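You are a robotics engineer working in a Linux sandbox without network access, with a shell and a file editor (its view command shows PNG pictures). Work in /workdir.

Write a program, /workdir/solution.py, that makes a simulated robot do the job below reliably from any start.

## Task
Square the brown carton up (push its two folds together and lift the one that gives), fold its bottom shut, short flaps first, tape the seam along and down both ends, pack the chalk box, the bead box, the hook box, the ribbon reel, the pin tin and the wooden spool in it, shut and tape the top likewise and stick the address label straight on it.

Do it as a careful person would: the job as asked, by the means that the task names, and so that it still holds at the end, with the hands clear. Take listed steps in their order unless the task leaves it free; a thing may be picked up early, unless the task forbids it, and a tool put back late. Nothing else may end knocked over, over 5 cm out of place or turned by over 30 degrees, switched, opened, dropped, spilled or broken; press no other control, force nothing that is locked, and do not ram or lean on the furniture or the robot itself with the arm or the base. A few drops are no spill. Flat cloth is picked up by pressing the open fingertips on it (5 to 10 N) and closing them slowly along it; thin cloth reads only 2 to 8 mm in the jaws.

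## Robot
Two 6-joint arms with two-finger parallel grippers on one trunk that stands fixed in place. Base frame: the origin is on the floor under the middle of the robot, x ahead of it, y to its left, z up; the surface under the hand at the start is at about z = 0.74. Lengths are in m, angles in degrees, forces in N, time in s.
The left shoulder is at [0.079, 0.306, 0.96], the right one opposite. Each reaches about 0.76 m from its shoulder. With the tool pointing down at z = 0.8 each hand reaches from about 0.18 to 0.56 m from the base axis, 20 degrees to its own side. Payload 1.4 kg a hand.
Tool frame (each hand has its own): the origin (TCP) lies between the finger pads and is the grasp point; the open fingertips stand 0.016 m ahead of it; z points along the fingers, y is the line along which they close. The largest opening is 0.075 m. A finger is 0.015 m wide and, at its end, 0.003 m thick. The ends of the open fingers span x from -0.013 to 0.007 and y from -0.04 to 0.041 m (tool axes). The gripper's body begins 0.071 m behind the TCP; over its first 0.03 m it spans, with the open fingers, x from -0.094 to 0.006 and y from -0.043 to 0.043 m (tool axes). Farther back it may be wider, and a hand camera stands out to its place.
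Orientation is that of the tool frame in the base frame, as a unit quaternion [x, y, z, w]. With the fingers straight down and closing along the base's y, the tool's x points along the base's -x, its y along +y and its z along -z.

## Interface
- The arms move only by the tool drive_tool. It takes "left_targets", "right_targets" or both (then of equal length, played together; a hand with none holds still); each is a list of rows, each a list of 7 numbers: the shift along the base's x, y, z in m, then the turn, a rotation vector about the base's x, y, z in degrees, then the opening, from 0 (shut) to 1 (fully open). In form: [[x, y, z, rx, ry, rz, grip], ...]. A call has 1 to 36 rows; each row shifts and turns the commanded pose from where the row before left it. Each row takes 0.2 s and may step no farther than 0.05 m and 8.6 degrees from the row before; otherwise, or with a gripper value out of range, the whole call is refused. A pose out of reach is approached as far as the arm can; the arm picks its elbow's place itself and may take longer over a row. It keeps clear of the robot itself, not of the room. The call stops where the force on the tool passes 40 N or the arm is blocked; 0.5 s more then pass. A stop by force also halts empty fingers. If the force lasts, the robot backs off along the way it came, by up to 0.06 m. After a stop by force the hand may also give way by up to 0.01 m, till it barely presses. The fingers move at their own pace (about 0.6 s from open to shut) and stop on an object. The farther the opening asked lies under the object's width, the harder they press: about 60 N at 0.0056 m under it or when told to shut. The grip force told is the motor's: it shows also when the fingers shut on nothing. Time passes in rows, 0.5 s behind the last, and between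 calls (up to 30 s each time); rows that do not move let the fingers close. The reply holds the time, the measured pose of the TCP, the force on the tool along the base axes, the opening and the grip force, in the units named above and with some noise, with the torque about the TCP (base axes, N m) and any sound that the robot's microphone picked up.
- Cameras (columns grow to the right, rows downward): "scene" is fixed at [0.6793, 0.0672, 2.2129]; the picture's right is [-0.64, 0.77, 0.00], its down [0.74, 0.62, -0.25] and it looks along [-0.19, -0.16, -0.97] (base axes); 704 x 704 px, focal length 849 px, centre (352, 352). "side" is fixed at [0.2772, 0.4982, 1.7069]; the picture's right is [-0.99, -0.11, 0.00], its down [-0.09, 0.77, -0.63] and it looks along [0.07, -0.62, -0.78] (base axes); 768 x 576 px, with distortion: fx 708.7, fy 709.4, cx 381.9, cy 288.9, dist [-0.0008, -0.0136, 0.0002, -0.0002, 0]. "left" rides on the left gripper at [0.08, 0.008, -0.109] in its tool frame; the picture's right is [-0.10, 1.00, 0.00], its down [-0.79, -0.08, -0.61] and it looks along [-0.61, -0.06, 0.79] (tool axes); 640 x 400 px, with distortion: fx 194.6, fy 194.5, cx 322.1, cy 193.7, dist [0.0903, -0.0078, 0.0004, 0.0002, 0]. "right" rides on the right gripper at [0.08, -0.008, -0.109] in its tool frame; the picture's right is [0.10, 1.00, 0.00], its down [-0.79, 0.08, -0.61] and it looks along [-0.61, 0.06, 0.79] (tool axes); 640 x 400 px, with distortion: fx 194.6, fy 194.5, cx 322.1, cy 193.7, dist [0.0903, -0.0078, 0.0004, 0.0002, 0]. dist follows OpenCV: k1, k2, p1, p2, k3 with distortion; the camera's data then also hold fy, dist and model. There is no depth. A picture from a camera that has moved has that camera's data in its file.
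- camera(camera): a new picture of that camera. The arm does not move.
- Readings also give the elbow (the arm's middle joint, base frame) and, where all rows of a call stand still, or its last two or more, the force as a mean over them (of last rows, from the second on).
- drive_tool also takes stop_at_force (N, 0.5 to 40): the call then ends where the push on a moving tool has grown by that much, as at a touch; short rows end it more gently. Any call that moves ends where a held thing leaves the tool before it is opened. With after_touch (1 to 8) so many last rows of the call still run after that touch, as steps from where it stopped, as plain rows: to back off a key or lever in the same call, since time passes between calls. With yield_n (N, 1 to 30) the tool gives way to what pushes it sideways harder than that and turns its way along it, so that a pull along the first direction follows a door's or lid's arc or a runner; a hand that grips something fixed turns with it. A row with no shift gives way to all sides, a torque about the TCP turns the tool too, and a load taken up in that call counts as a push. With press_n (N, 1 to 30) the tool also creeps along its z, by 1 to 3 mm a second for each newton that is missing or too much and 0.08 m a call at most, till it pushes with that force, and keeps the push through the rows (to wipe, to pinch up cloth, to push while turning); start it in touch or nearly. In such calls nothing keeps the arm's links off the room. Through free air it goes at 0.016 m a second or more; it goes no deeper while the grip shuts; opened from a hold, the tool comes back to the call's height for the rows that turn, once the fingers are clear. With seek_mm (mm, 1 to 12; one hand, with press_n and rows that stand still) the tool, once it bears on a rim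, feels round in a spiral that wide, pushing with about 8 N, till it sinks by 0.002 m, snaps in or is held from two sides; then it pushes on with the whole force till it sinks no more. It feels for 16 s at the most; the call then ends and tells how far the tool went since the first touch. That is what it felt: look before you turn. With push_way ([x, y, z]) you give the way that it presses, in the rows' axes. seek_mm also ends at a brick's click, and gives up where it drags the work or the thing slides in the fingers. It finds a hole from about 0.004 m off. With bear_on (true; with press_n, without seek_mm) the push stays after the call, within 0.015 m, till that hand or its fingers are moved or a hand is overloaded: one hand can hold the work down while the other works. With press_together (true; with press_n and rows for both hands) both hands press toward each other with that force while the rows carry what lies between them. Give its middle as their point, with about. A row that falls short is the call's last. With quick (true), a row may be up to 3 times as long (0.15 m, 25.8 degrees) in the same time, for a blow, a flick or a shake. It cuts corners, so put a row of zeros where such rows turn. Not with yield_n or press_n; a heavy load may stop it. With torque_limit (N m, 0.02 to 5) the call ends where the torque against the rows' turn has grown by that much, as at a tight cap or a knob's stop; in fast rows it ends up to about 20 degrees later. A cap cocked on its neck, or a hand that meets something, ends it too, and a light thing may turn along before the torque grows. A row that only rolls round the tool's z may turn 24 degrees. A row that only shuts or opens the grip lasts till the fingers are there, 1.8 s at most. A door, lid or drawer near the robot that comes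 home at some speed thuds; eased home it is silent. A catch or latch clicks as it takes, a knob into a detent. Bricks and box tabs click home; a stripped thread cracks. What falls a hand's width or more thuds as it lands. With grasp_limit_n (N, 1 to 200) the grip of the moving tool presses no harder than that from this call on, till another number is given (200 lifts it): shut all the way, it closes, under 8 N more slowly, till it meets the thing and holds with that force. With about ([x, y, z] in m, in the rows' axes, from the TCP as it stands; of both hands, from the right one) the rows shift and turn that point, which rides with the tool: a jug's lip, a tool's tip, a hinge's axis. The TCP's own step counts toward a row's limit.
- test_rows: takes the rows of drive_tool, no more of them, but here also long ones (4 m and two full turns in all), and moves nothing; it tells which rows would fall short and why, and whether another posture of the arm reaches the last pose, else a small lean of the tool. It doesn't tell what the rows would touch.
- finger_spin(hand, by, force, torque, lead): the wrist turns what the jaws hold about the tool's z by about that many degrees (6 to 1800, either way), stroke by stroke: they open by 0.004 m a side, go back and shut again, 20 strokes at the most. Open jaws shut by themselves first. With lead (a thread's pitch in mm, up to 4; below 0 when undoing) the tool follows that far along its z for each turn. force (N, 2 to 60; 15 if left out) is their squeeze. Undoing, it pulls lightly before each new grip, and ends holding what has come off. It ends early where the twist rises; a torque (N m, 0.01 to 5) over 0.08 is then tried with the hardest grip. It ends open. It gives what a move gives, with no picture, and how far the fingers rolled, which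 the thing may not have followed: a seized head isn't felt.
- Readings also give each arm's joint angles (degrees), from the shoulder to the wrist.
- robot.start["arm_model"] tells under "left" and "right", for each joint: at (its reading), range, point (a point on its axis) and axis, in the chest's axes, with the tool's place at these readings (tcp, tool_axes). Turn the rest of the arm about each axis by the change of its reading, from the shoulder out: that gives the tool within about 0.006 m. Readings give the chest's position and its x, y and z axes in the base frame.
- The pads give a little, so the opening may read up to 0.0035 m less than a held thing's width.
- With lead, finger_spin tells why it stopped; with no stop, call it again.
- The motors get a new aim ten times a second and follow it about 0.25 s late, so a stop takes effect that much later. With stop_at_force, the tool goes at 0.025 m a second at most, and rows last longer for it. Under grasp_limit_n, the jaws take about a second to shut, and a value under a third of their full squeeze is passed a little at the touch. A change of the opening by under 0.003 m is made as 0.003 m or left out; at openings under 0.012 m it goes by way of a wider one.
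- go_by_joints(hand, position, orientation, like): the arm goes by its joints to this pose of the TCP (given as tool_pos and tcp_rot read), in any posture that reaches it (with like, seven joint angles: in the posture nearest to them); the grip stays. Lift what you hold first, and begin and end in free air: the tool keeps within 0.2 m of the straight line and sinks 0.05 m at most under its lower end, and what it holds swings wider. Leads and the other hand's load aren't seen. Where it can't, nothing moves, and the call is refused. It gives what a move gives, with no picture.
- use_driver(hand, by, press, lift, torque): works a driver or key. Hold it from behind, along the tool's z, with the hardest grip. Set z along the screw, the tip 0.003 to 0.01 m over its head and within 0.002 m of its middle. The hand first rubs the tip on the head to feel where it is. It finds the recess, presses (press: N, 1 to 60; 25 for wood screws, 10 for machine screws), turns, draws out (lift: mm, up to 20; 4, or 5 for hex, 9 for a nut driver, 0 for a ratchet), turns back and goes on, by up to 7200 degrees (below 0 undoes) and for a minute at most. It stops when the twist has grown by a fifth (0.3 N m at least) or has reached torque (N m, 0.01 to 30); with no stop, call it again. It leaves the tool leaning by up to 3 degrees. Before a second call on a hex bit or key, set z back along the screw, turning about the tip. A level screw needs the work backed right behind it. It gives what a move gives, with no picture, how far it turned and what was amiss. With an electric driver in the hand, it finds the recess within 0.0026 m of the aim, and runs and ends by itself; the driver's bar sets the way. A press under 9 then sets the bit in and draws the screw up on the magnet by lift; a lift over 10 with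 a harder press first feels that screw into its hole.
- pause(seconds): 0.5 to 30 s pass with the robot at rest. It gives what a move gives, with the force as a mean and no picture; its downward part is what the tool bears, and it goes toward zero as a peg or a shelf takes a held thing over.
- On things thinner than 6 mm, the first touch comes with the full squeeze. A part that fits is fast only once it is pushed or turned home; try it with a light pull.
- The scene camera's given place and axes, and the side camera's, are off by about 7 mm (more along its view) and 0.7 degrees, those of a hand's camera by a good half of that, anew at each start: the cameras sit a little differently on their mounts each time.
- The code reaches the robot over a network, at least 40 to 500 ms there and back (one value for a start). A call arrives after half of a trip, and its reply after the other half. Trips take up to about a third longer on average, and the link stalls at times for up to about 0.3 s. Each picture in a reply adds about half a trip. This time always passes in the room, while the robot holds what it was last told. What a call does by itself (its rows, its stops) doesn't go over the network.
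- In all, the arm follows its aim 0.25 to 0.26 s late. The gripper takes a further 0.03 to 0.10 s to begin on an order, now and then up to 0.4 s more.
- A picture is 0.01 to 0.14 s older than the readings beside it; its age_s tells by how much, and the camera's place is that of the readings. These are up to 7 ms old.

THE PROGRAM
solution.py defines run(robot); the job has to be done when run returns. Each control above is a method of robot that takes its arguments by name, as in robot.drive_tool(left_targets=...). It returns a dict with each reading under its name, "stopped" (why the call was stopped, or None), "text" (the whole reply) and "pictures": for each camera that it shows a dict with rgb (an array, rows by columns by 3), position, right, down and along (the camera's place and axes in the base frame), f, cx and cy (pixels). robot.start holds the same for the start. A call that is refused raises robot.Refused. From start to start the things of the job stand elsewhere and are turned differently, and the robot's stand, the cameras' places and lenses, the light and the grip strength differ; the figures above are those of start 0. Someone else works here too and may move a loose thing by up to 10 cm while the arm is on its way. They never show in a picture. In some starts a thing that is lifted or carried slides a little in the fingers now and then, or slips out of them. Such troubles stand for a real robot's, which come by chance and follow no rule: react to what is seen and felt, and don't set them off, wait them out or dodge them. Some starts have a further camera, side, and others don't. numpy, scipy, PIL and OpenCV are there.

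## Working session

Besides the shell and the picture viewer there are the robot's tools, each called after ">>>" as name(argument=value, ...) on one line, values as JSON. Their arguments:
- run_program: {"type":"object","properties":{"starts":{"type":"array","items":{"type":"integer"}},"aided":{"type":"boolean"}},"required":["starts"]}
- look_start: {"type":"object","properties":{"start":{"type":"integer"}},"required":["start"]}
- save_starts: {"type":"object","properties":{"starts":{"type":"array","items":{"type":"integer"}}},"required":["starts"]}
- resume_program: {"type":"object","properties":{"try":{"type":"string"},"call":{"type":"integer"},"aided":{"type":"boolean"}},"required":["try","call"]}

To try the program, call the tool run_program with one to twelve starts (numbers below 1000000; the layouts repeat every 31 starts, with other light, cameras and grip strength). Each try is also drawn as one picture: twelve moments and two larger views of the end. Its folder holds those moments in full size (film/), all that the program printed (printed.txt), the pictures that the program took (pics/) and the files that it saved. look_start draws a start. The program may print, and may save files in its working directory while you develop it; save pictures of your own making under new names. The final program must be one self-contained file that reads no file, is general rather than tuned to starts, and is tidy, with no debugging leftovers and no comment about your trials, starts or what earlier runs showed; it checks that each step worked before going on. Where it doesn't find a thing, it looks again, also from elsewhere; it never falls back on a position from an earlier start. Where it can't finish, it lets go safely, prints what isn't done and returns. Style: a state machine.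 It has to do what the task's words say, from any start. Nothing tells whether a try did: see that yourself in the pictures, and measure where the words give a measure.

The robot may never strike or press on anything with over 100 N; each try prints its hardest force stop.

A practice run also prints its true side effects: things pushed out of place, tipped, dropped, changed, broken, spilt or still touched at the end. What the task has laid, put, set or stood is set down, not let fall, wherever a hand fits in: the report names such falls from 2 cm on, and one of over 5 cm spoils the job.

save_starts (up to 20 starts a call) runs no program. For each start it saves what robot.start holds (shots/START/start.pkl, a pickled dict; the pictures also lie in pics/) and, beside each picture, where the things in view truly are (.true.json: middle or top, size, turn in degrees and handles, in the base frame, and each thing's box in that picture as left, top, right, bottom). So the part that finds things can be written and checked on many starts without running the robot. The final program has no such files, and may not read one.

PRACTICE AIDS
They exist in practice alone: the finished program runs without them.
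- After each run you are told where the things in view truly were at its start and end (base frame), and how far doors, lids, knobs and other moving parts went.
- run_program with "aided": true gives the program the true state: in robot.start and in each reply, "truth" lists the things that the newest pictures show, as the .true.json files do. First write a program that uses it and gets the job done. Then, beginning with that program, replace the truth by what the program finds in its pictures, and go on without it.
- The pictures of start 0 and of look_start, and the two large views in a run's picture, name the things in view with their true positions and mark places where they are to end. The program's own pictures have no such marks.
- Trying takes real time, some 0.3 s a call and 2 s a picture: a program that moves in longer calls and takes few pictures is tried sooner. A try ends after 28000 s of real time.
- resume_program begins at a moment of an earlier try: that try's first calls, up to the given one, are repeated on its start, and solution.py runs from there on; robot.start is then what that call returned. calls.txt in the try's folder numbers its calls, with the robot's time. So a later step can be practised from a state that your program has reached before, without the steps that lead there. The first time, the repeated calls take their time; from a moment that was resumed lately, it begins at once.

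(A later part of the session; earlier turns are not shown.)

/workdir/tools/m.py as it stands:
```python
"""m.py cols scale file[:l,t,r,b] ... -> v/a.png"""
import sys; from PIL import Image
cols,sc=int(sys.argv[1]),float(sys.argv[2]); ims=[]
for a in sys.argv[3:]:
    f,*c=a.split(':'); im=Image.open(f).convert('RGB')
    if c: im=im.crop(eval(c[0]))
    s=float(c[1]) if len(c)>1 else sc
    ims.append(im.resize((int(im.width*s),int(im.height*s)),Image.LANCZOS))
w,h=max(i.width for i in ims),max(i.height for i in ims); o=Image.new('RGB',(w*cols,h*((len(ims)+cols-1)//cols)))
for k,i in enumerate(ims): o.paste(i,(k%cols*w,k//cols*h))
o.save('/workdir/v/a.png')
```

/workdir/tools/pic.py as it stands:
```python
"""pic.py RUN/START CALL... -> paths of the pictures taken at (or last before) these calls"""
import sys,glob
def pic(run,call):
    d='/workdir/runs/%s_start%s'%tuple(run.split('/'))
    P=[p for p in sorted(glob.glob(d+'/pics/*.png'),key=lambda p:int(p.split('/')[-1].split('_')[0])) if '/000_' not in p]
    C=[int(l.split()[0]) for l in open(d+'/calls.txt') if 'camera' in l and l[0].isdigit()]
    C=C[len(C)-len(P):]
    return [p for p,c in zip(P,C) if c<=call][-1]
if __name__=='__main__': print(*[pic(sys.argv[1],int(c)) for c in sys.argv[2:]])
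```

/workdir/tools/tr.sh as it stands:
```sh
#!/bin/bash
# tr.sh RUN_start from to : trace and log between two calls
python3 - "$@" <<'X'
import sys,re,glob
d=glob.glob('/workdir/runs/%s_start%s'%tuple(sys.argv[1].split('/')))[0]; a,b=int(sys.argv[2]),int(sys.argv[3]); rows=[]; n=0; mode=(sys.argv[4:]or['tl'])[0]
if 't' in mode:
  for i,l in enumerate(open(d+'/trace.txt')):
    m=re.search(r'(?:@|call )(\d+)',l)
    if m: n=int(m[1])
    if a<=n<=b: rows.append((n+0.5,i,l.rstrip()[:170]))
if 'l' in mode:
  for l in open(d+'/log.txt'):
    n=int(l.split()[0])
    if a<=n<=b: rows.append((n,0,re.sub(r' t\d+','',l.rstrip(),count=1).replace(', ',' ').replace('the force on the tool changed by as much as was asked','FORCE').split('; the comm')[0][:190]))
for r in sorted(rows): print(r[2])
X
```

View /workdir/v/a.png

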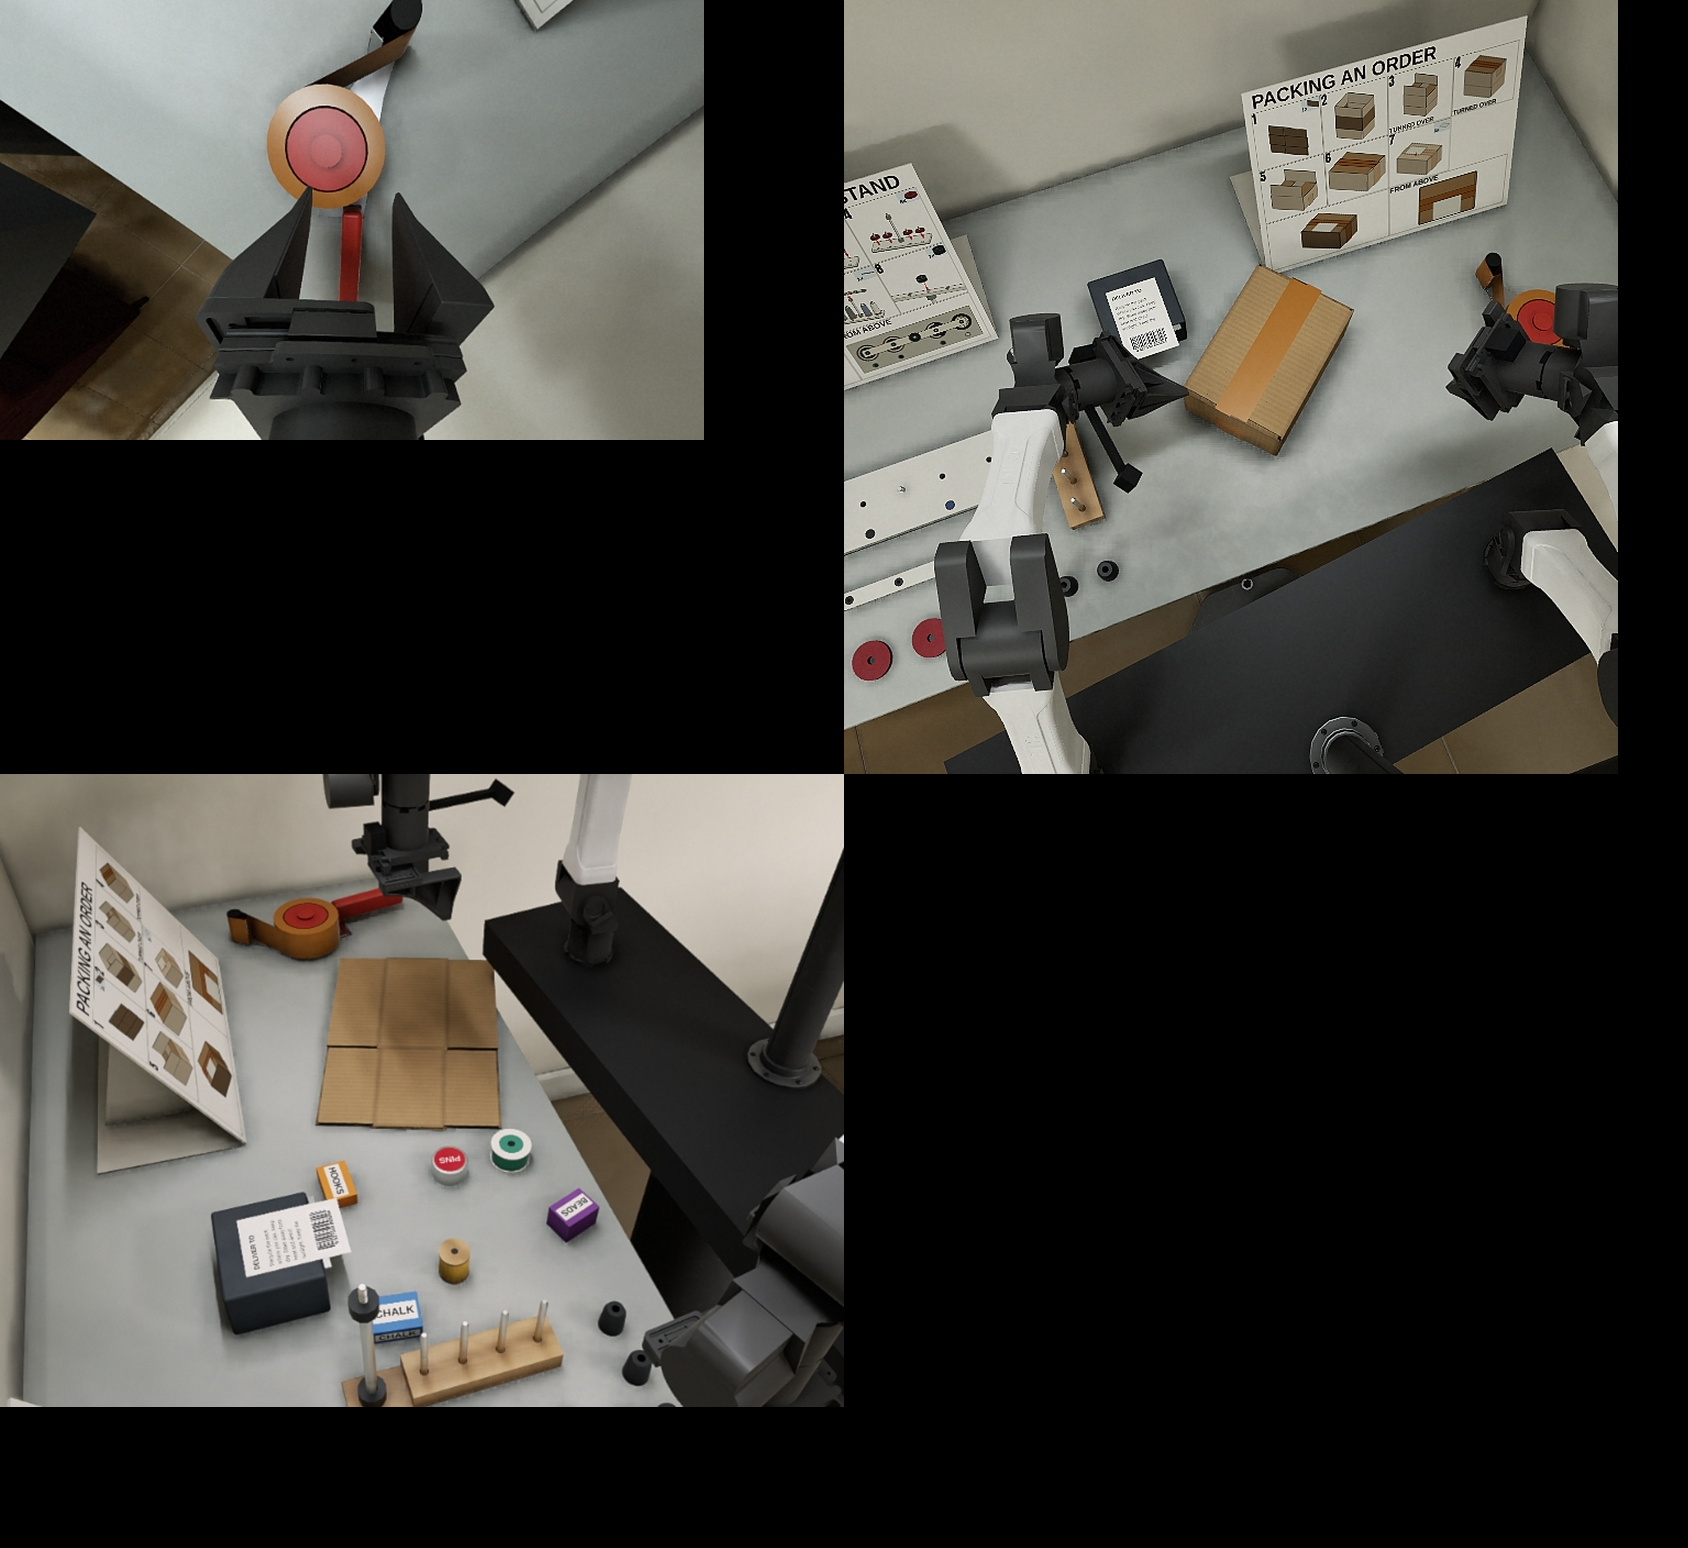

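```bash
cd /workdir; cat src/job4.py | sed -n 1,130p; tools/tr.sh 107/74 372 395 tl | cut -c1-170 | head -30; tools/tr.sh 107/79 355 362 tl | cut -c1-170
```

```text
from job3 import *


# ---------------------------------------------------------------- handling the items

ITEM_FORCE, OVER_RIM = 15, 0.2


class Packer(Taper):
    """The moves that take an item, put it elsewhere on the table or set it into the carton."""

    def lift_item(self, name, take):
        arms, kind, (hand, yaw, _) = self.arms, self.room.seen[name].kind, take
        opening = min(OPEN, gape(kind, yaw))
        TRACE('lift', kind, take)
        T = taking(self.approach(hand, name, lambda seen: over_item(taking(seen, take)), opening), take)
        arms.line(hand, blend(over_item(T), T, 0.45), step=0.012)
        arms.settle(hand, arms.cmd[hand])
        arms.shift(hand, 0.55 * (T - over_item(T))[:3, 3], step=0.008)
        if gap(arms.pose(hand), T)[0] < 0.011:
            arms.settle(hand, T, 0.0025)
        arms.grip(hand, 0, grasp_limit_n=ITEM_FORCE)
        TRACE('width', arms.width(hand), (arms.pose(hand) - T)[:3, 3])
        if not girth(kind, yaw) - 0.006 < arms.width(hand) < opening - 0.004:
            arms.grip(hand, opening)
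            arms.line(hand, over_item(T), step=0.012)
            raise Trouble('the fingers missed the ' + name)
        del self.room.seen[name]
        self.held, arms.load[hand] = (name, kind, take), np.array([[0, 0, 0.004, STENCILS[name].radius]])
        arms.line(hand, shifted(T, 0.015 * UP), over_item(T), step=0.012)

    def still_held(self):
        _, kind, (hand, yaw, _) = self.held
        return self.arms.width(hand) > girth(kind, yaw) - 0.009

    def release(self, hand, by):
        if not self.still_held():
            raise Trouble('the %s has left the fingers' % self.held[0])
        self.held, self.arms.load[hand] = None, NO_LOAD
        self.arms.play({hand: [self.arms.cmd[hand]]}, {hand: min(OPEN, self.arms.width(hand) + by)})

    def put_item(self, spot, T):
        (name, _, (hand, *_)), arms = self.held, self.arms
        self.go(hand, shifted(T, 0.05 * UP), step=0.028)
        arms.line(hand, shifted(T, 0.015 * UP), step=0.012)
        arms.play({hand: between(arms.cmd[hand], T, 0.004)}, stop_at_force=8)
        self.release(hand, 0.018)
        self.room.seen[name] = Sighting(spot.kind, vec(*spot.place[:2], TABLE + SIZES[spot.kind][2]), spot.yaw)
        arms.line(hand, over_item(T), step=0.015)

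    def put_back(self):
        """Puts a held item on any free spot."""
        self.put_item(*required(plan_put(*self.held[1:], None, self.room, self.around()), 'put an item down'))

    def lower(self, hand, T, height):
        """Lowers a hand from a height over T till it is there or catches on something. Returns by how much it misses T."""
        arms, over = self.arms, shifted(T, height * UP)
        arms.line(hand, over, step=0.01)
        if gap(arms.pose(hand), over)[0] < 0.018:
            arms.settle(hand, over)
        start = arms.cmd[hand]
        for drop in np.linspace(0.35, 1, 4) * (height + 0.001):
            arms.play({hand: between(arms.cmd[hand], shifted(start, -drop * UP), 0.005)}, stop_at_force=8)
            if gap(arms.pose(hand), shifted(over, -drop * UP))[0] > 0.009:
                break
        TRACE('inside', drop, (arms.pose(hand) - T)[:3, 3] @ self.carton.T[:3, :3], arms.force(hand))
        return (arms.pose(hand) - T)[:3, 3]

    def set_inside(self, way_in):
        (name, _, (hand, *_)), arms, (slot, flip, lean, offset, tilt) = self.held, self.arms, way_in
        above = shifted(in_slot(self.carton, name, *way_in), (OVER_RIM - slot[2]) * UP)
        self.go(hand, above, step=0.028, via=shifted(arms.cmd[hand], (above - arms.cmd[hand])[2, 3] * UP))
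        C = self.unmoved(loose(0.005, 2))
        T = in_slot(C, name, *way_in)
        entry = [shifted(T, past_flaps(C, T, arms.shape(hand)) + (up - slot[2]) * UP) for up in (OVER_RIM, 0.095)]
        arms.line(hand, *entry, step=0.01)
        TRACE('way in', name, vec(*slot), flip, lean, offset, tilt)
        for more in (2.5, -5, 0):
            miss = self.lower(hand, in_slot(C, name, slot, flip, lean, offset, tilt), max(0.06 - slot[2], 0.025))
            PEEK(self, hand)
            short = miss[2]
            if short + 0.0003 * abs(tilt) < 0.0178 or not self.still_held():
                break
            # A wrist that catches on the far flap swings the fingers toward it.
            lean, tilt = (lean - 1, tilt + 3) if miss @ C.f > 0.006 else (lean + more, tilt)
        else:
            fits = short + slot[2] + ITEMS[name][2] < headroom(abs(slot[0]) + STENCILS[name].radius)
            if short > (0.04 if fits and len(self.bumps) > 1 else 0.019):
                if short < 0.06:
                    self.bumps.append(standing(slot, 0, (0.02, 0.02, short + slot[2])))
                arms.line(hand, *entry[::-1], step=0.012)
                raise Trouble('the hand does not get into the carton')
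        self.release(hand, 0.012)
        self.packed[name] = slot_blocks(name, slot + max(short - 0.005, 0) * UP)
        arms.line(hand, shifted(arms.cmd[hand], (0.06 - slot[2]) * UP), *entry[::-1], step=0.012)

    def seek(self, name):
        """Looks for an item that has left the fingers: on the table and, if it left them near it, in the carton."""
        C, place, sightings = self.carton, self.room.seen[name].place, []
        away = distances(vec(*place[:2], C.middle[2])[None], [C.solid()])[0] if C.sealed and C.w[2] > 0.5 else 1.0
        taken = [Block(shifted(b.T, 0.05 * b.T[:3, 2]), b.half + (0.1, 0.1, 0.055)) for b in C.blocks()[1::3]]
        taken += [standing(C.middle + rz(C.yaw) @ blocks[0].T[:3, 3], 0, (0.03, 0.03, 0.1)) for blocks in self.packed.values()]
        self.park()
        for view in itertools.chain(self.views_into_carton() if away < 0.07 else (), self.views_of(place, 0.3)):
            seen = self.sight(view, name, *self.region(name))
            sightings.append((seen.score, False, seen))
            if away < 0.07:
                seen = self.sight(view, name, C.middle, 0.12, 0, 180, vacancy(taken, C.blocks()), floor=FLOOR)
                sightings.append((seen.score + 0.1 * (away < -0.02), True, seen))
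            score, inside, seen = max(sightings, key=lambda s: s[0])
            TRACE('seek', away, [(round(s[0], 2), s[2].kind[len(name):]) for s in sightings[-2:]])
            if score > 0.75:
                break
        if score < 0.53:
            raise Trouble('the %s was not found' % name)
        self.room.seen[name] = seen
        if inside:
            self.packed[name] = item_blocks(seen.kind, (seen.place - C.middle) @ C.T[:3, :3], seen.yaw - C.yaw)
            del self.room.seen[name]

    def views_into_carton(self):
        C = self.carton
        yield self.eyes.look('scene')
        for along in (0.03, -0.03):
            poses = [looking(vec(*C.middle[:2], FLOOR) + along * C.e, C.yaw + az, 85, 0.36, roll) for az, roll in variants((90, 60, 120), (0, 45, -45, 90, -90))]
            margin, T = best(poses, lambda T: [comfort({'right': T}, OPEN, self.around())])
            if margin > 2:
                self.go('right', T, OPEN)
                yield self.eyes.look('right')
        self.park()
  see@372 chalk box left 0.87 [0 3] 0
    width 0.0 [0.0003 0.0002 0.0005]
Trouble in fetch: the fingers missed the chalk box
373 lift_item:17<fetch:212 L4 [0.4514 0.1555 0.81] F[-0.3 -0.1 0.9] w0.0616
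374 lift_item:18<fetch:212 L1 [0.4508 0.1574 0.8073] F[-0.5 0.2 1.2] w0.0616
375 lift_item:19<fetch:212 L6 [0.4507 0.1573 0.7638] F[0.0 -0.7 0.4] w0.0616
376 lift_item:22<fetch:212 L1 [0.4509 0.158 0.7624] F[-0.2 -0.7 -0.3] w0.0000
377 lift_item:25<fetch:212 L1 [0.4509 0.158 0.7624] F[-0.9 -0.5 0.0] w0.0620
378 lift_item:26<fetch:212 L7 [0.4518 0.1576 0.8429] F[0.5 0.0 -2.1] w0.0620
   at call 378 lift_item:27<fetch:212
379 free_hands:250<regroup:271 L4 [0.4532 0.157 0.8467] F[-1.4 0.4 0.0] w0.0620
380 free_hands:250<regroup:271 R4 [0.3085 -0.3004 1.0187] F[-0.8 0.1 -1.5] w0.0300
381 park:39<free_hands:260 R6 [0.3144 -0.2744 1.1972] F[0.2 0.0 -1.3] w0.0300
382 park:39<free_hands:260 L15 [0.3155 0.4285 1.0844] F[1.2 0.7 1.2] w0.0620
383 locate:178<regroup:275 L19 [0.3386 -0.0574 0.9831] F[0.0 -0.4 1.4] w0.0620
384 locate:178<regroup:275 R6 [0.298 -0.3011 1.0179] F[-0.6 0.9 1.4] w0.0300
  fit@387 slr (0.419 -0.225 -76) sk93 N3 F1 sup0.90 n608 | [ 0 -1  2] y-76.0 t90 sk87 bT1 lB90
  see@388 chalk box scene 0.04 [-22  82] -9
    review chalk box 0.826 [ 0.0205 -0.0739  0.    ]
== stand call 388 t686 cpu49
== fetch call 389 t686 cpu50
    lift chalk box ('right', np.float64(0.0), (np.int64(28), 0, 0, 0))
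390 park:39<go:45 L19 [0.3161 0.4272 1.0839] F[-0.2 -0.3 -1.9] w0.0620
391 go:46<approach:116 R20 [0.4701 0.0888 0.8458] F[2.2 1.3 -0.9] w0.0620
  see@392 chalk box right 0.85 [ 1 -1] -1
    width 0.0441 [-0.0076  0.0015  0.0064]
393 lift_item:17<fetch:202 R3 [0.4652 0.098 0.8136] F[0.6 -0.2 0.5] w0.0620
394 lift_item:18<fetch:202 R1 [0.4649 0.0979 0.8118] F[0.3 0.1 0.5] w0.0620
395 lift_item:19<fetch:202 R6 [0.4641 0.1079 0.7779] F[-2.2 -4.5 10.0] w0.0616
  see@355 chalk box left 0.85 [1 1] 1
    width 0.0 [ 0.0022  0.0005 -0.0018]
Trouble in fetch: the fingers missed the chalk box
356 lift_item:17<fetch:212 L4 [0.4562 0.0194 0.8026] F[-3.0 1.2 -0.3] w0.0616
357 lift_item:19<fetch:212 L6 [0.4569 0.0188 0.7596] F[-0.7 -1.7 0.5] w0.0616
358 lift_item:22<fetch:212 L1 [0.4568 0.0187 0.7574] F[-1.4 1.0 0.1] w0.0000
359 lift_item:25<fetch:212 L1 [0.458 0.0188 0.7583] F[-1.6 0.2 0.8] w0.0616
360 lift_item:26<fetch:212 L7 [0.4577 0.0194 0.8335] F[-0.9 1.7 -1.3] w0.0616
   at call 360 lift_item:27<fetch:212
361 free_hands:250<regroup:271 L4 [0.4593 0.0207 0.8301] F[2.5 -0.5 -0.6] w0.0616
362 free_hands:250<regroup:271 R4 [0.347 -0.2789 1.0144] F[0.1 -0.2 0.7] w0.0298
```

```bash
cd /workdir; tools/tr.sh 107/64 30 250 t | grep -v "see@\|feel" | cut -c1-150
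```

```text
  fit@30 s (0.512 -0.157 -93) sk2  sup0.98 n233 |
    slide 4.7652 12.7674 [ 0.     -0.02    0.0003] 0.0
  fit@35 slr (0.513 -0.156 -93) sk2  sup0.95 n466 | [-1  0  0] y-93.0 t0 sk2
    table left 0.0037 0.0009
    table right 0.0033 0.001
  fit@59 slr (0.513 -0.172 -93) sk2  sup0.97 n572 | [-1 -1  0] y-93.0 t0 sk2
== square call 59 t99 cpu12
  fit@64 slr (0.515 -0.171 -93) sk2  sup0.96 n628 | [0 0 0] y-93.0 t0 sk2
    table right 0.0066 0.0007
    table left 0.0061 -0.0004
    rise 0.0043
  fit@85 slr (0.516 -0.170 -94) sk2  sup0.94 n567 | [0 2 0] y-94.0 t0 sk2
  fit@90 slr (0.519 -0.168 -92) sk3  sup0.68 n430 | [-1  2  0] y-92.0 t0 sk2
Trouble in square: the fold did not give
   at call 90 open_up:99<square:73
  fit@100 slr (0.519 -0.170 -93) sk2 R4 F3 sup0.99 n522 | [-1  0  0] y-92.0 t0 sk2
  fit@100 slr (0.519 -0.170 -93) sk2 R4 N-1 F6 sup0.99 n507 | [-2  0  0] y-92.0 t0 sk2
  fit@100 slr (0.519 -0.170 -93) sk2 R3 N2 F4 sup0.98 n527 | [-2  0  0] y-92.0 t0 sk2
  fit@100 slr (0.519 -0.170 -93) sk3 R5 N2 F4 sup0.99 n528 | [-1  0  0] y-92.0 t0 sk2
  fit@100 slr (0.518 -0.162 -93) sk30 L5 R-4 N3 F23 sup0.62 n254 | [-3 -2  0] y-92.0 t0 sk2
== make_room call 101 t157 cpu17
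  fit@105 s (0.519 -0.168 -93) sk3 R5 N2 F4 sup0.98 n215 |
== square call 105 t167 cpu18
  fit@110 slr (0.520 -0.168 -93) sk3 R5 N2 F4 sup0.94 n593 | sk2
    table right 0.0027 0.0016
    table left 0.0095 0.0034
    rise 0.0007
  fit@137 slr (0.524 -0.173 -93) sk3 R5 N2 F4 sup0.84 n530 | sk2
    rise 0.0008
  fit@152 slr (0.530 -0.177 -94) sk3 R5 N2 F4 sup0.84 n529 | sk2
    rise 0.0009
  fit@166 slr (0.534 -0.177 -94) sk3 R5 N2 F4 sup0.88 n549 | sk2
    rise 0.0008
  fit@181 slr (0.537 -0.182 -95) sk3 R5 N2 F4 sup0.84 n522 | [-1  2  0] y-95.0 t0 sk2
    rise 0.0006
  fit@196 slr (0.541 -0.184 -96) sk3 R5 N2 F4 sup0.86 n541 | [0 3 0] y-96.0 t0 sk2
Trouble in square: the finger missed the lower layer
   at call 196 pin_lower_layer:79<open_up:89<square:73
  fit@207 slr (0.540 -0.186 -96) sk2 R5 N2 F8 sup0.98 n526 | [-1  1  0] y-96.0 t0 sk2
  fit@207 slr (0.539 -0.186 -96) sk2 R5 F7 sup0.98 n523 | [-1  1  0] y-96.0 t0 sk2
  fit@207 slr (0.539 -0.185 -96) sk3 R5 N1 F7 sup0.98 n528 | [-1  1  0] y-96.0 t0 sk2
  fit@207 slr (0.539 -0.185 -96) sk3 L-6 R4 N6 F8 sup0.94 n494 | [-2  1  0] y-96.0 t0 sk2
  fit@207 slr (0.540 -0.088 -95) sk79 L2 N24 F7 sup0.15 n131 | [-7 39  0] y-96.0 t0 sk2
== make_room call 208 t279 cpu24
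  fit@212 s (0.540 -0.184 -96) sk3 R5 N1 F7 sup0.98 n212 |
== square call 212 t289 cpu26
  fit@217 slr (0.541 -0.185 -96) sk3 R5 N1 F7 sup0.97 n569 | sk2
    table right 0.002 -0.0002
    table left 0.0003 0.0011
    rise 0.0035
  fit@245 slr (0.543 -0.186 -97) sk3 R5 N1 F7 sup0.92 n550 | sk2
  fit@250 slr (0.547 -0.169 -96) sk39 R5 N1 F7 sup0.88 n592 | [-1  2  0] y-96.0 t0 sk39
```

```bash
cd /workdir; sed -n 36,68p src/plan.py; tools/tr.sh 107/64 70 88 tl | grep -v "see@\|feel" | cut -c1-130;  tools/tr.sh 107/64 116 137 tl | grep -v "see@\|feel" | cut -c1-130; python3 tools/m.py 2 1.2 $(python3 tools/pic.py 107/64 84 89 136 244)
```

```text
def pin_pose(C, R, along):
    return tipped(C.T[:3, 3] + along * C.e + (RIM['L'] + FLAP) * C.w, R)


def fold_pose(C, R, depth, angle):
    return tipped(C.T[:3, 3] + LENGTH / 2 * C.e + depth * C.w + WIDTH * C.but(skew=angle).g, R)


def plan_squaring(C, blocks):
    """How the left hand pins the lower layer and how the right one lifts the right fold."""
    pins = [(axes(-UP - ahead * C.w + aside * C.e, -C.w), along)
            for ahead, aside, along in variants((0.72, 0.58, 0.45), (0.3, 0.6, 0.9), (0.02, -0.01, -0.04))]
    lifters = [(pointing(C.yaw + 180 + az, dip, roll), depth)
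               for az, dip, roll, depth in variants((-10, -35, 15), (63, 55, 72), (90, -90), (0.035, -0.02))]
    shapes = {a: blocks + C.but(skew=a).blocks() for a in (135, 2, 90, 60)}

    def plan_pin(lifter):
        return best(pins, lambda pin: (comfort({'left': pin_pose(C, *pin), 'right': fold_pose(C, *lifter, a)}, 0, shapes[a]) for a in shapes), 12)

    def margins(lifter):
        yield most
        for a, out in ((2, 0), (90, 0), (135, 0), (2, 0.018)):
            yield comfort({'right': shifted(fold_pose(C, *lifter, a), out * C.e)}, 0, shapes[a]) + 300 * out
        yield plan_pin(lifter)[0]

    most = best(pins, lambda pin: (comfort({'left': pin_pose(C, *pin)}, 0, shapes[a]) for a in shapes), 12)[0]
    if most < 0:
        return most, None
    margin, lifter = best(lifters, margins, 12)
    return margin, (plan_pin(lifter)[1], lifter)


70 open_up:88<square:73 R1 [0.5183 -0.3842 0.7594] F[2.6 -0.6 -0.1] w0.0000
71 touch:21<pin_lower_layer:65 L4 [0.382 -0.03 0.7558] F[-1.4 0.6 0.3] w0.0000
72 touch:22<pin_lower_layer:65 L1 [0.3822 -0.0306 0.7544] F[-0.2 0.5 1.1] w0.0000
73 touch:24<pin_lower_layer:65 L1 [0.3825 -0.0309 0.7528] F[0.3 0.1 0.7] w0.0000
74 touch:24<pin_lower_layer:65 L1 [0.3829 -0.0317 0.7522] F[0.1 0.4 1.9] w0.0000
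75 touch:24<pin_lower_layer:65 L1 [0.3838 -0.0324 0.7517] F[-0.9 -0.9 2.5] w0.0000
76 pin_lower_layer:69<open_up:89 L8 [0.3886 -0.0318 0.7594] F[-1.1 0.7 1.2] w0.0000
77 pin_lower_layer:70<open_up:89 L1 [0.3905 -0.0328 0.7586] F[-2.0 0.4 0.6] w0.0000
78 pin_lower_layer:70<open_up:89 L1 [0.391 -0.0328 0.7587] F[-0.3 1.6 -0.1] w0.0000
79 pin_lower_layer:71<open_up:89 L5 [0.4054 -0.0327 0.7581] F[-0.8 0.5 -0.1] w0.0000
80 pin_lower_layer:72<open_up:89 L1 [0.4051 -0.0323 0.7569] F[-1.4 0.5 1.5] w0.0000
81 pin_lower_layer:72<open_up:89 L1 [0.4071 -0.0333 0.7561] F[-1.8 0.6 5.0] w0.0000
82 open_up:90<square:73 L14 [0.4042 -0.0299 0.7513] F[-4.1 1.3 23.2] w0.0000
  fit@85 slr (0.516 -0.170 -94) sk2  sup0.94 n567 | [0 2 0] y-94.0 t0 sk2
86 swing:94<open_up:96 R36 [0.525 -0.3226 0.8501] F[1.4 -0.4 0.4] w0.0000
87 swing:94<open_up:96 R1 [0.525 -0.3206 0.8534] F[-0.2 -0.3 0.1] w0.0000
116 touch:24<open_up:87 R1 [0.5272 -0.3821 0.7541] F[-3.2 1.5 2.8] w0.0000
117 touch:24<open_up:87 R1 [0.5274 -0.3818 0.7537] F[0.3 -0.5 4.4] w0.0000
118 touch:24<open_up:87 R1 [0.5274 -0.3814 0.7532] F[3.6 -1.7 9.0] w0.0000
119 open_up:88<square:73 R1 [0.5286 -0.3811 0.756] F[-1.2 1.1 0.0] w0.0000
120 touch:21<pin_lower_layer:65 L4 [0.3865 -0.0618 0.7604] F[0.2 -1.0 2.5] w0.0000
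121 touch:22<pin_lower_layer:65 L1 [0.3879 -0.0627 0.7592] F[-1.6 1.7 2.2] w0.0000
122 touch:24<pin_lower_layer:65 L1 [0.3891 -0.0623 0.7584] F[0.4 0.4 2.6] w0.0000
123 touch:24<pin_lower_layer:65 L1 [0.3905 -0.0627 0.757] F[-0.3 1.4 4.1] w0.0000
124 touch:24<pin_lower_layer:65 L1 [0.3908 -0.0632 0.7562] F[0.2 1.1 4.3] w0.0000
125 pin_lower_layer:69<open_up:89 L9 [0.3925 -0.0619 0.7651] F[-1.4 2.2 0.9] w0.0000
126 pin_lower_layer:70<open_up:89 L1 [0.3933 -0.0604 0.7636] F[-0.6 0.3 0.0] w0.0000
127 pin_lower_layer:71<open_up:89 L5 [0.4068 -0.0618 0.7634] F[-1.1 1.2 0.0] w0.0000
128 pin_lower_layer:72<open_up:89 L1 [0.4073 -0.0615 0.7614] F[-1.6 0.1 0.9] w0.0000
129 pin_lower_layer:72<open_up:89 L1 [0.4069 -0.0607 0.759] F[-2.6 2.5 3.5] w0.0000
130 pin_lower_layer:72<open_up:89 L1 [0.4094 -0.0612 0.7587] F[-0.6 0.1 2.3] w0.0000
131 pin_lower_layer:72<open_up:89 L1 [0.4092 -0.0613 0.7577] F[-2.5 1.9 6.3] w0.0000
132 pin_lower_layer:72<open_up:89 L1 [0.4121 -0.0629 0.7572] F[-3.1 1.8 7.5] w0.0000
133 pin_lower_layer:72<open_up:89 L1 [0.4133 -0.0633 0.7568] F[-3.3 2.0 8.2] w0.0000
134 pin_lower_layer:77<open_up:89 L1 [0.4123 -0.0628 0.7593] F[1.3 -2.5 -0.9] w0.0000
  fit@137 slr (0.524 -0.173 -93) sk3 R5 N2 F4 sup0.84 n530 | sk2
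    rise 0.0008
```

View /workdir/v/a.png

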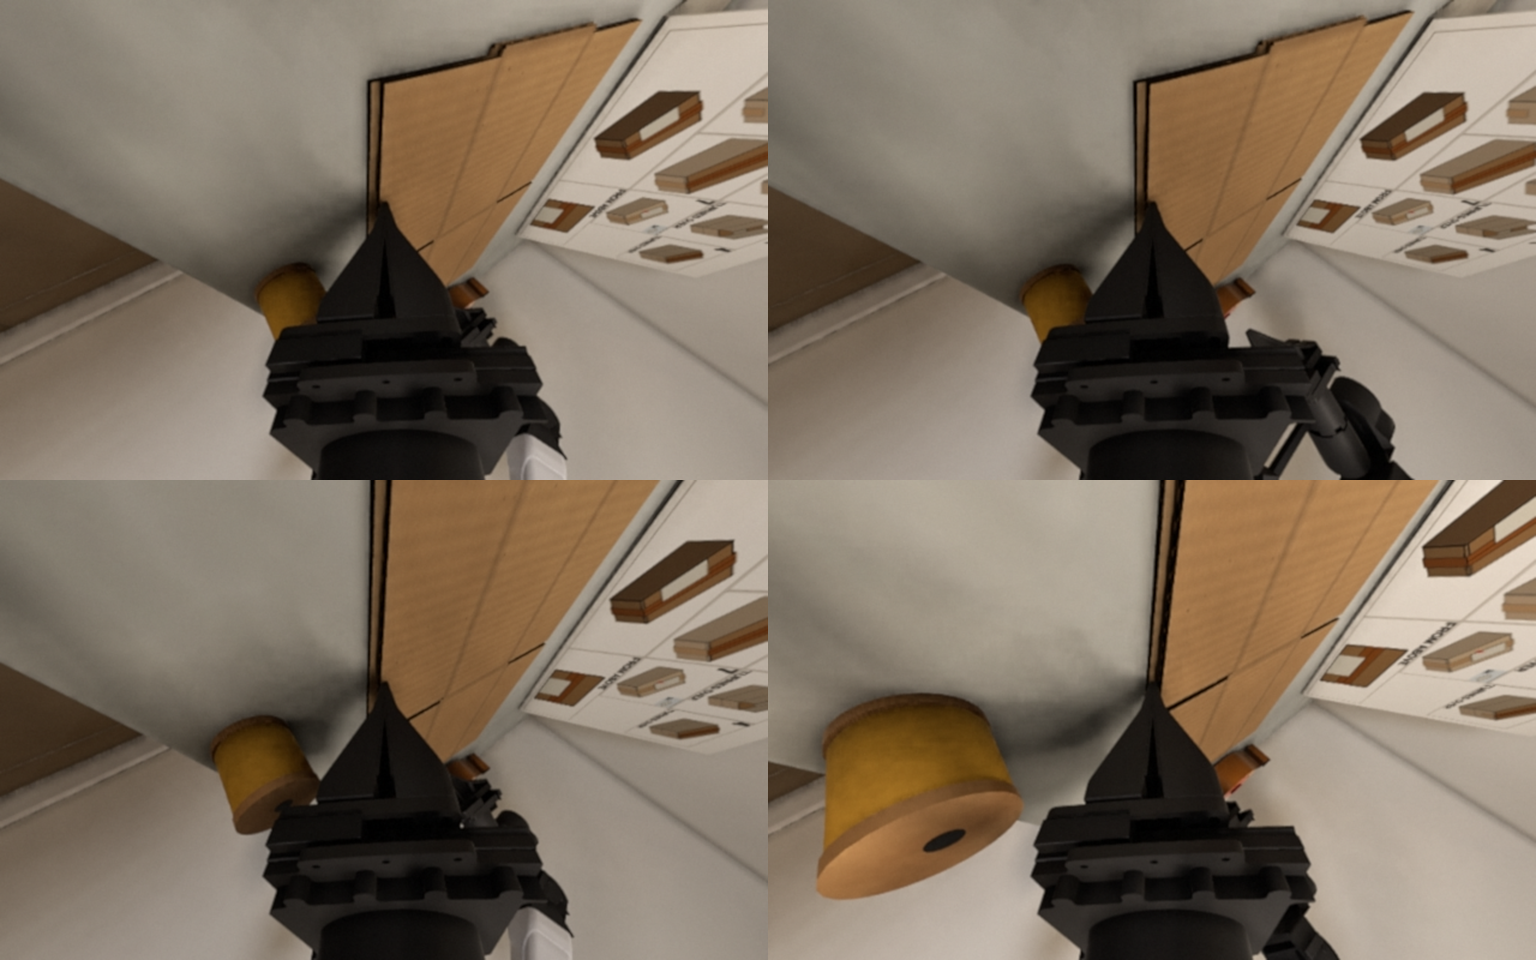

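```bash
cd /workdir; grep -l "rips \[3\] \[3\] \[8\] \[0\]" runs/*/trace.txt; grep -B14 -h "rips \[3\] \[3\] \[8\] \[0\]" runs/*/trace.txt | cut -c1-130; tools/tr.sh 107/66 755 775 t | cut -c1-130; python3 tools/m.py 2 1.3 $(python3 tools/pic.py 107/78 813 835) $(python3 tools/pic.py 107/66 765 783)
```

```text
runs/095_start18/trace.txt
    roll [-0.1275 -0.012  38.      6.5     1.    ] [-0.1254 -0.0044 -0.0206] 38 []
    roll [-0.1275 -0.022  38.      6.5     1.    ] [-0.1255 -0.0043 -0.0298] 38 []
    roll [-0.1275 -0.032  38.      6.5     1.    ] [-0.1256 -0.0042 -0.0396] 38 []
    roll [-0.1275 -0.042  38.      6.5     1.    ] [-0.1257 -0.0045 -0.05  ] 38 []
  peek@775 [-6  3  2] y-43.0 t90 sk87 bT90 fB90 fT90 lB90 lT90 gun err(uvw) [-4  0  2] y-45.0 t88 | est y-44 t88
    roll [-0.1275 -0.054  42.      1.      1.    ] [-0.1278 -0.0028 -0.0622] 42 []
    roll [-0.1275 -0.054  46.      2.      1.    ] [-0.1227 -0.0062 -0.0606] 45 []
    roll [-0.1275 -0.054  50.      2.      1.    ] [-0.124  -0.0054 -0.0613] 49 []
    roll [-0.1275 -0.054  54.      2.      1.    ] [-0.1256 -0.0034 -0.0625] 54 []
    roll [-0.1275 -0.054  58.      2.      1.    ] [-0.1278 -0.0005 -0.0593] 58 []
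    roll [-0.1275 -0.054  62.      2.      1.    ] [-0.1309  0.0049 -0.0584] 62 []
    roll [-0.1275 -0.054  66.      2.      1.    ] [-0.1341  0.0079 -0.0562] 67 ['snap']
    roll [-0.16  0.05 65.    0.    0.  ] [-0.1624  0.0013  0.0435] 65 []
    roll [-0.02  0.08 70.    0.    0.  ] [-0.0247  0.0017  0.0761] 71 []
    rips [3] [3] [8] [0]
  peek@759 [-3  1  2] y-52.0 t90 sk88 bT90 fB90 fT90 lB90 lT90 gun err(uvw) [-1  5 -2] y-52.0 t89 | est y-53 t89
    roll [-0.1315 -0.012  38.      0.      1.    ] [-0.1369 -0.0017 -0.0182] 39 []
    roll [-0.1275 -0.012  38.      6.5     1.    ] [-0.1284 -0.0042 -0.0184] 38 ['rip']
    roll [-0.1275 -0.022  38.      6.5     1.    ] [-0.1285 -0.0038 -0.0275] 38 ['rip']
    roll [-0.1275 -0.032  38.      6.5     1.    ] [-0.128  -0.0037 -0.0366] 38 []
    roll [-0.1275 -0.042  38.      6.5     1.    ] [-0.1286 -0.0034 -0.0465] 38 ['rip']
  peek@765 [-3  1  2] y-52.0 t90 sk88 bT90 fB90 fT90 lB90 lT90 gun err(uvw) [-3  0 -3] y-54.0 t89 | est y-55 t88
    roll [-0.1275 -0.054  42.      1.      1.    ] [-0.1268 -0.0039 -0.0562] 42 []
    roll [-0.1275 -0.054  46.      2.      1.    ] [-0.1244 -0.0044 -0.0559] 45 []
    roll [-0.1275 -0.054  50.      2.      1.    ] [-0.1252 -0.0049 -0.0572] 49 []
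    roll [-0.1275 -0.054  54.      2.      1.    ] [-0.1268 -0.0043 -0.0578] 54 ['snap']
    roll [-0.16  0.05 65.    0.    0.  ] [-0.1616 -0.0018  0.0486] 65 []
    roll [-0.02  0.08 70.    0.    0.  ] [-0.0227 -0.0037  0.0783] 71 []
    rips [3] [2] [6] [3]
== check_tape call 772 t1231 cpu63
```

View /workdir/v/a.png

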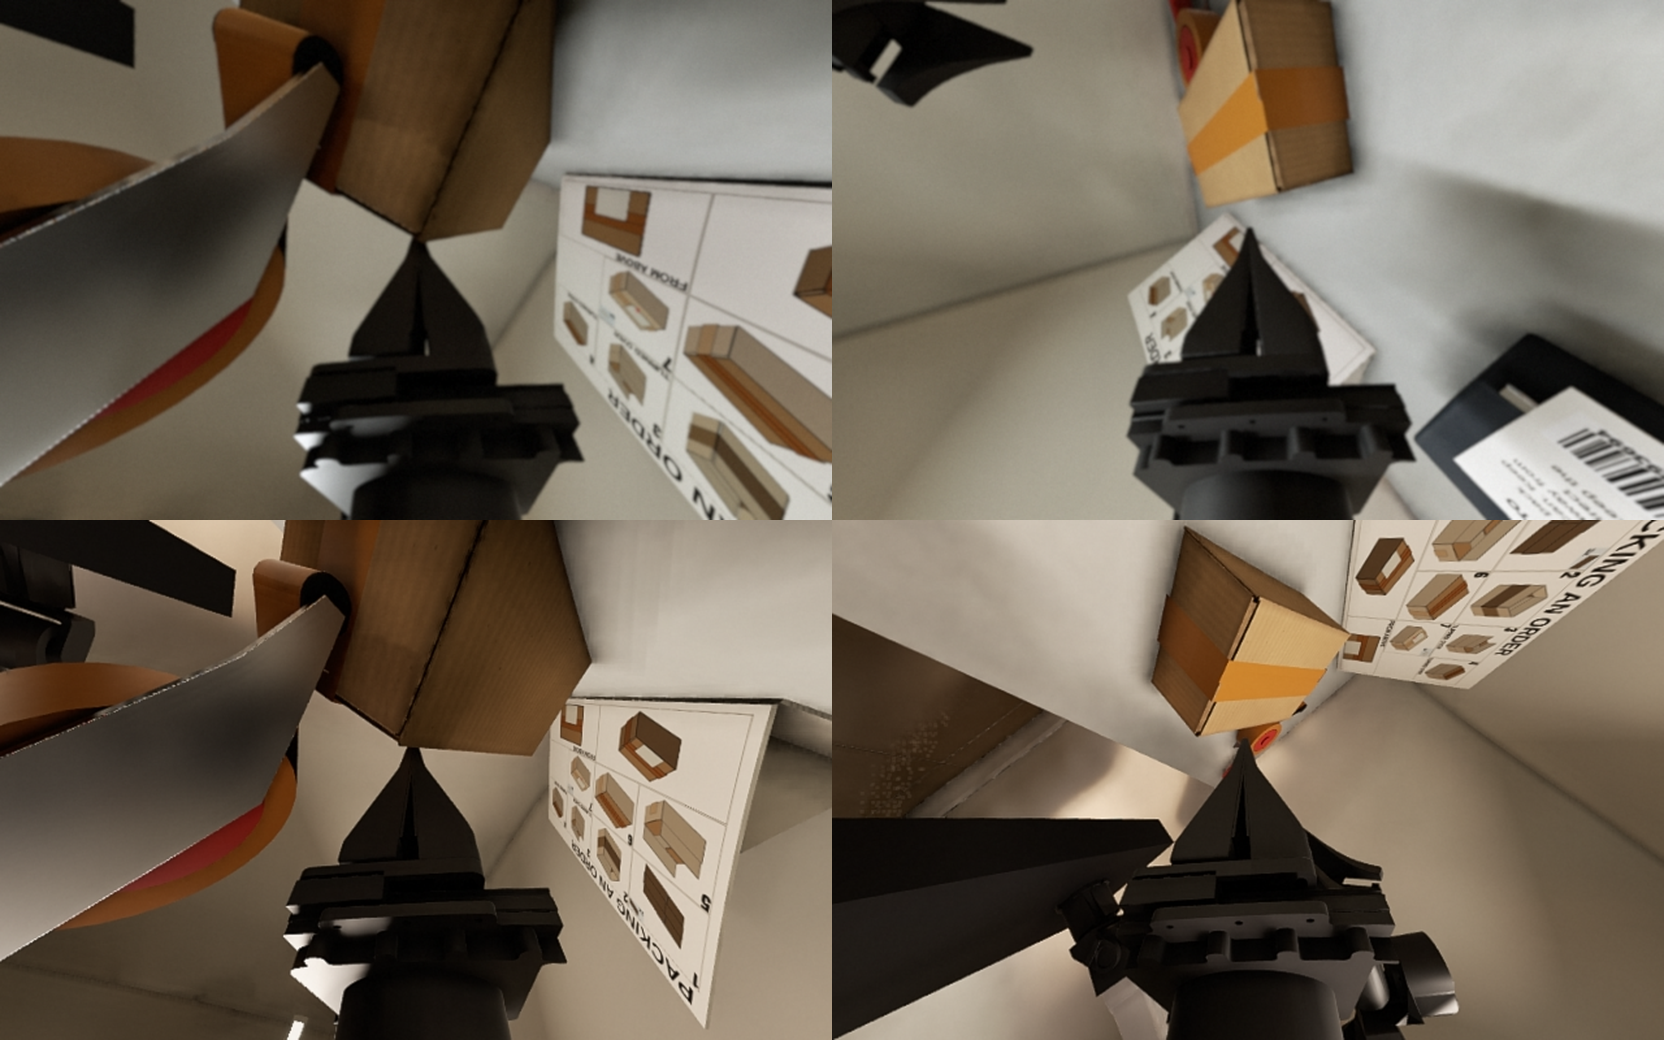

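```bash
cd /workdir; tools/tr.sh 095/18 762 800 t | cut -c1-130 | grep -v "0.054"; python3 tools/m.py 2 2.6 $(python3 tools/pic.py 095/18 775):100,0,420,200  $(python3 tools/pic.py 095/18 796):160,0,480,200 $(python3 tools/pic.py 107/78 813):100,0,420,200 $(python3 tools/pic.py 107/78 835):160,0,480,200; grep -h -A4 "roll \[-0.1315" runs/10[17]*/trace.txt | grep -v "^--" | awk '{n=gsub(/rip/,""); gsub(/[][]/," "); printf "%d,%d:%d ", $7*1000,$9*1000,n; if (NR%5==0) print ""}'
```

```text
  peek@769 [-6  2  2] y-43.0 t90 sk87 bT90 fB90 fT90 lB90 lT90 gun err(uvw) [-3  6  3] y-43.0 t89 | est y-41 t90
    roll [-0.1315 -0.012  38.      0.      1.    ] [-0.1388  0.0021 -0.025 ] 40 []
    roll [-0.1275 -0.012  38.      6.5     1.    ] [-0.1254 -0.0044 -0.0206] 38 []
    roll [-0.1275 -0.022  38.      6.5     1.    ] [-0.1255 -0.0043 -0.0298] 38 []
    roll [-0.1275 -0.032  38.      6.5     1.    ] [-0.1256 -0.0042 -0.0396] 38 []
    roll [-0.1275 -0.042  38.      6.5     1.    ] [-0.1257 -0.0045 -0.05  ] 38 []
  peek@775 [-6  3  2] y-43.0 t90 sk87 bT90 fB90 fT90 lB90 lT90 gun err(uvw) [-4  0  2] y-45.0 t88 | est y-44 t88
    roll [-0.16  0.05 65.    0.    0.  ] [-0.1624  0.0013  0.0435] 65 []
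    roll [-0.02  0.08 70.    0.    0.  ] [-0.0247  0.0017  0.0761] 71 []
    rips [3] [3] [8] [0]
Trouble in tape: the tape does not run along the whole seam and down both ends
   at call 785 tape_seam:104<tape:146
  peek@791 [-6  3  2] y-43.0 t90 sk87 bT90 fB90 fT90 lB90 lT90 gun err(uvw) [0 1 6] y38.0 t0 | est y38 t1
-137,-19:0 -130,-18:1 -130,-27:1 -130,-36:0 -130,-46:1 
-132,-21:0 -131,-23:1 -131,-31:1 -131,-42:0 -131,-52:1 
-135,-20:0 -127,-18:1 -127,-27:1 -127,-37:0 -127,-47:1 
-135,-21:0 -130,-20:1 -131,-28:1 -131,-39:0 -131,-47:1 
-137,-18:0 -129,-16:1 -129,-24:0 -129,-35:1 -129,-45:0 
-131,-11:0 -127,-11:1 -127,-21:0 -127,-31:1 -127,-41:0 
-140,-21:0 -130,-17:1 -130,-25:1 -130,-35:0 -131,-46:1 
-136,-21:0 -130,-19:1 -130,-28:1 -130,-39:0 -130,-48:1 
-139,-18:0 -131,-19:1 -131,-28:1 -131,-38:0 -132,-48:1 
-136,-19:0 -131,-20:1 -131,-28:1 -131,-38:0 -131,-48:1 
-138,-18:0 -130,-16:1 -130,-25:1 -130,-36:0 -130,-46:1 
-137,-16:0 -129,-15:1 -129,-25:0 -129,-35:1 -129,-45:0 
-138,-19:0 -129,-19:1 -128,-28:0 -129,-38:1 -128,-49:0 
-136,-19:0 -128,-18:1 -129,-26:1 -128,-36:0 -128,-45:1 
-136,-18:0 -128,-18:1 -128,-27:1 -128,-36:0 -128,-46:1 
-136,-19:0 -130,-16:1 -130,-26:1 -129,-36:0 -130,-46:1 
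-137,-18:0 -133,-21:1 -133,-31:0 -133,-41:1 -133,-50:0 
-138,-21:0 -132,-23:1 -132,-31:0 -132,-42:1 -132,-51:0 
-139,-19:0 -129,-16:1 -129,-25:0 -129,-36:1 -129,-45:0 
-138,-19:0 -130,-20:1 -130,-29:1 -130,-39:0 -130,-49:1 
-137,-19:0 -131,-18:1 -132,-28:1 -131,-38:0 -132,-47:1 
-141,-19:0 -130,-19:1 -130,-29:1 -130,-38:0 -130,-48:1 
-136,-19:0 -131,-18:1 -132,-27:1 -131,-37:0 -132,-48:1 
-137,-21:0 -134,-23:1 -134,-32:1 -134,-43:0 -134,-53:1 
-137,-18:0 -130,-19:1 -130,-27:1 -130,-38:0 -131,-48:1 
-137,-24:0 -127,-22:0 -127,-31:0 -127,-41:1 -127,-51:0 
-138,-20:0 -129,-17:1 -129,-26:0 -129,-36:1 -129,-47:1 
-138,-18:0 -130,-18:1 -129,-27:0 -130,-38:1 -130,-48:1 
```

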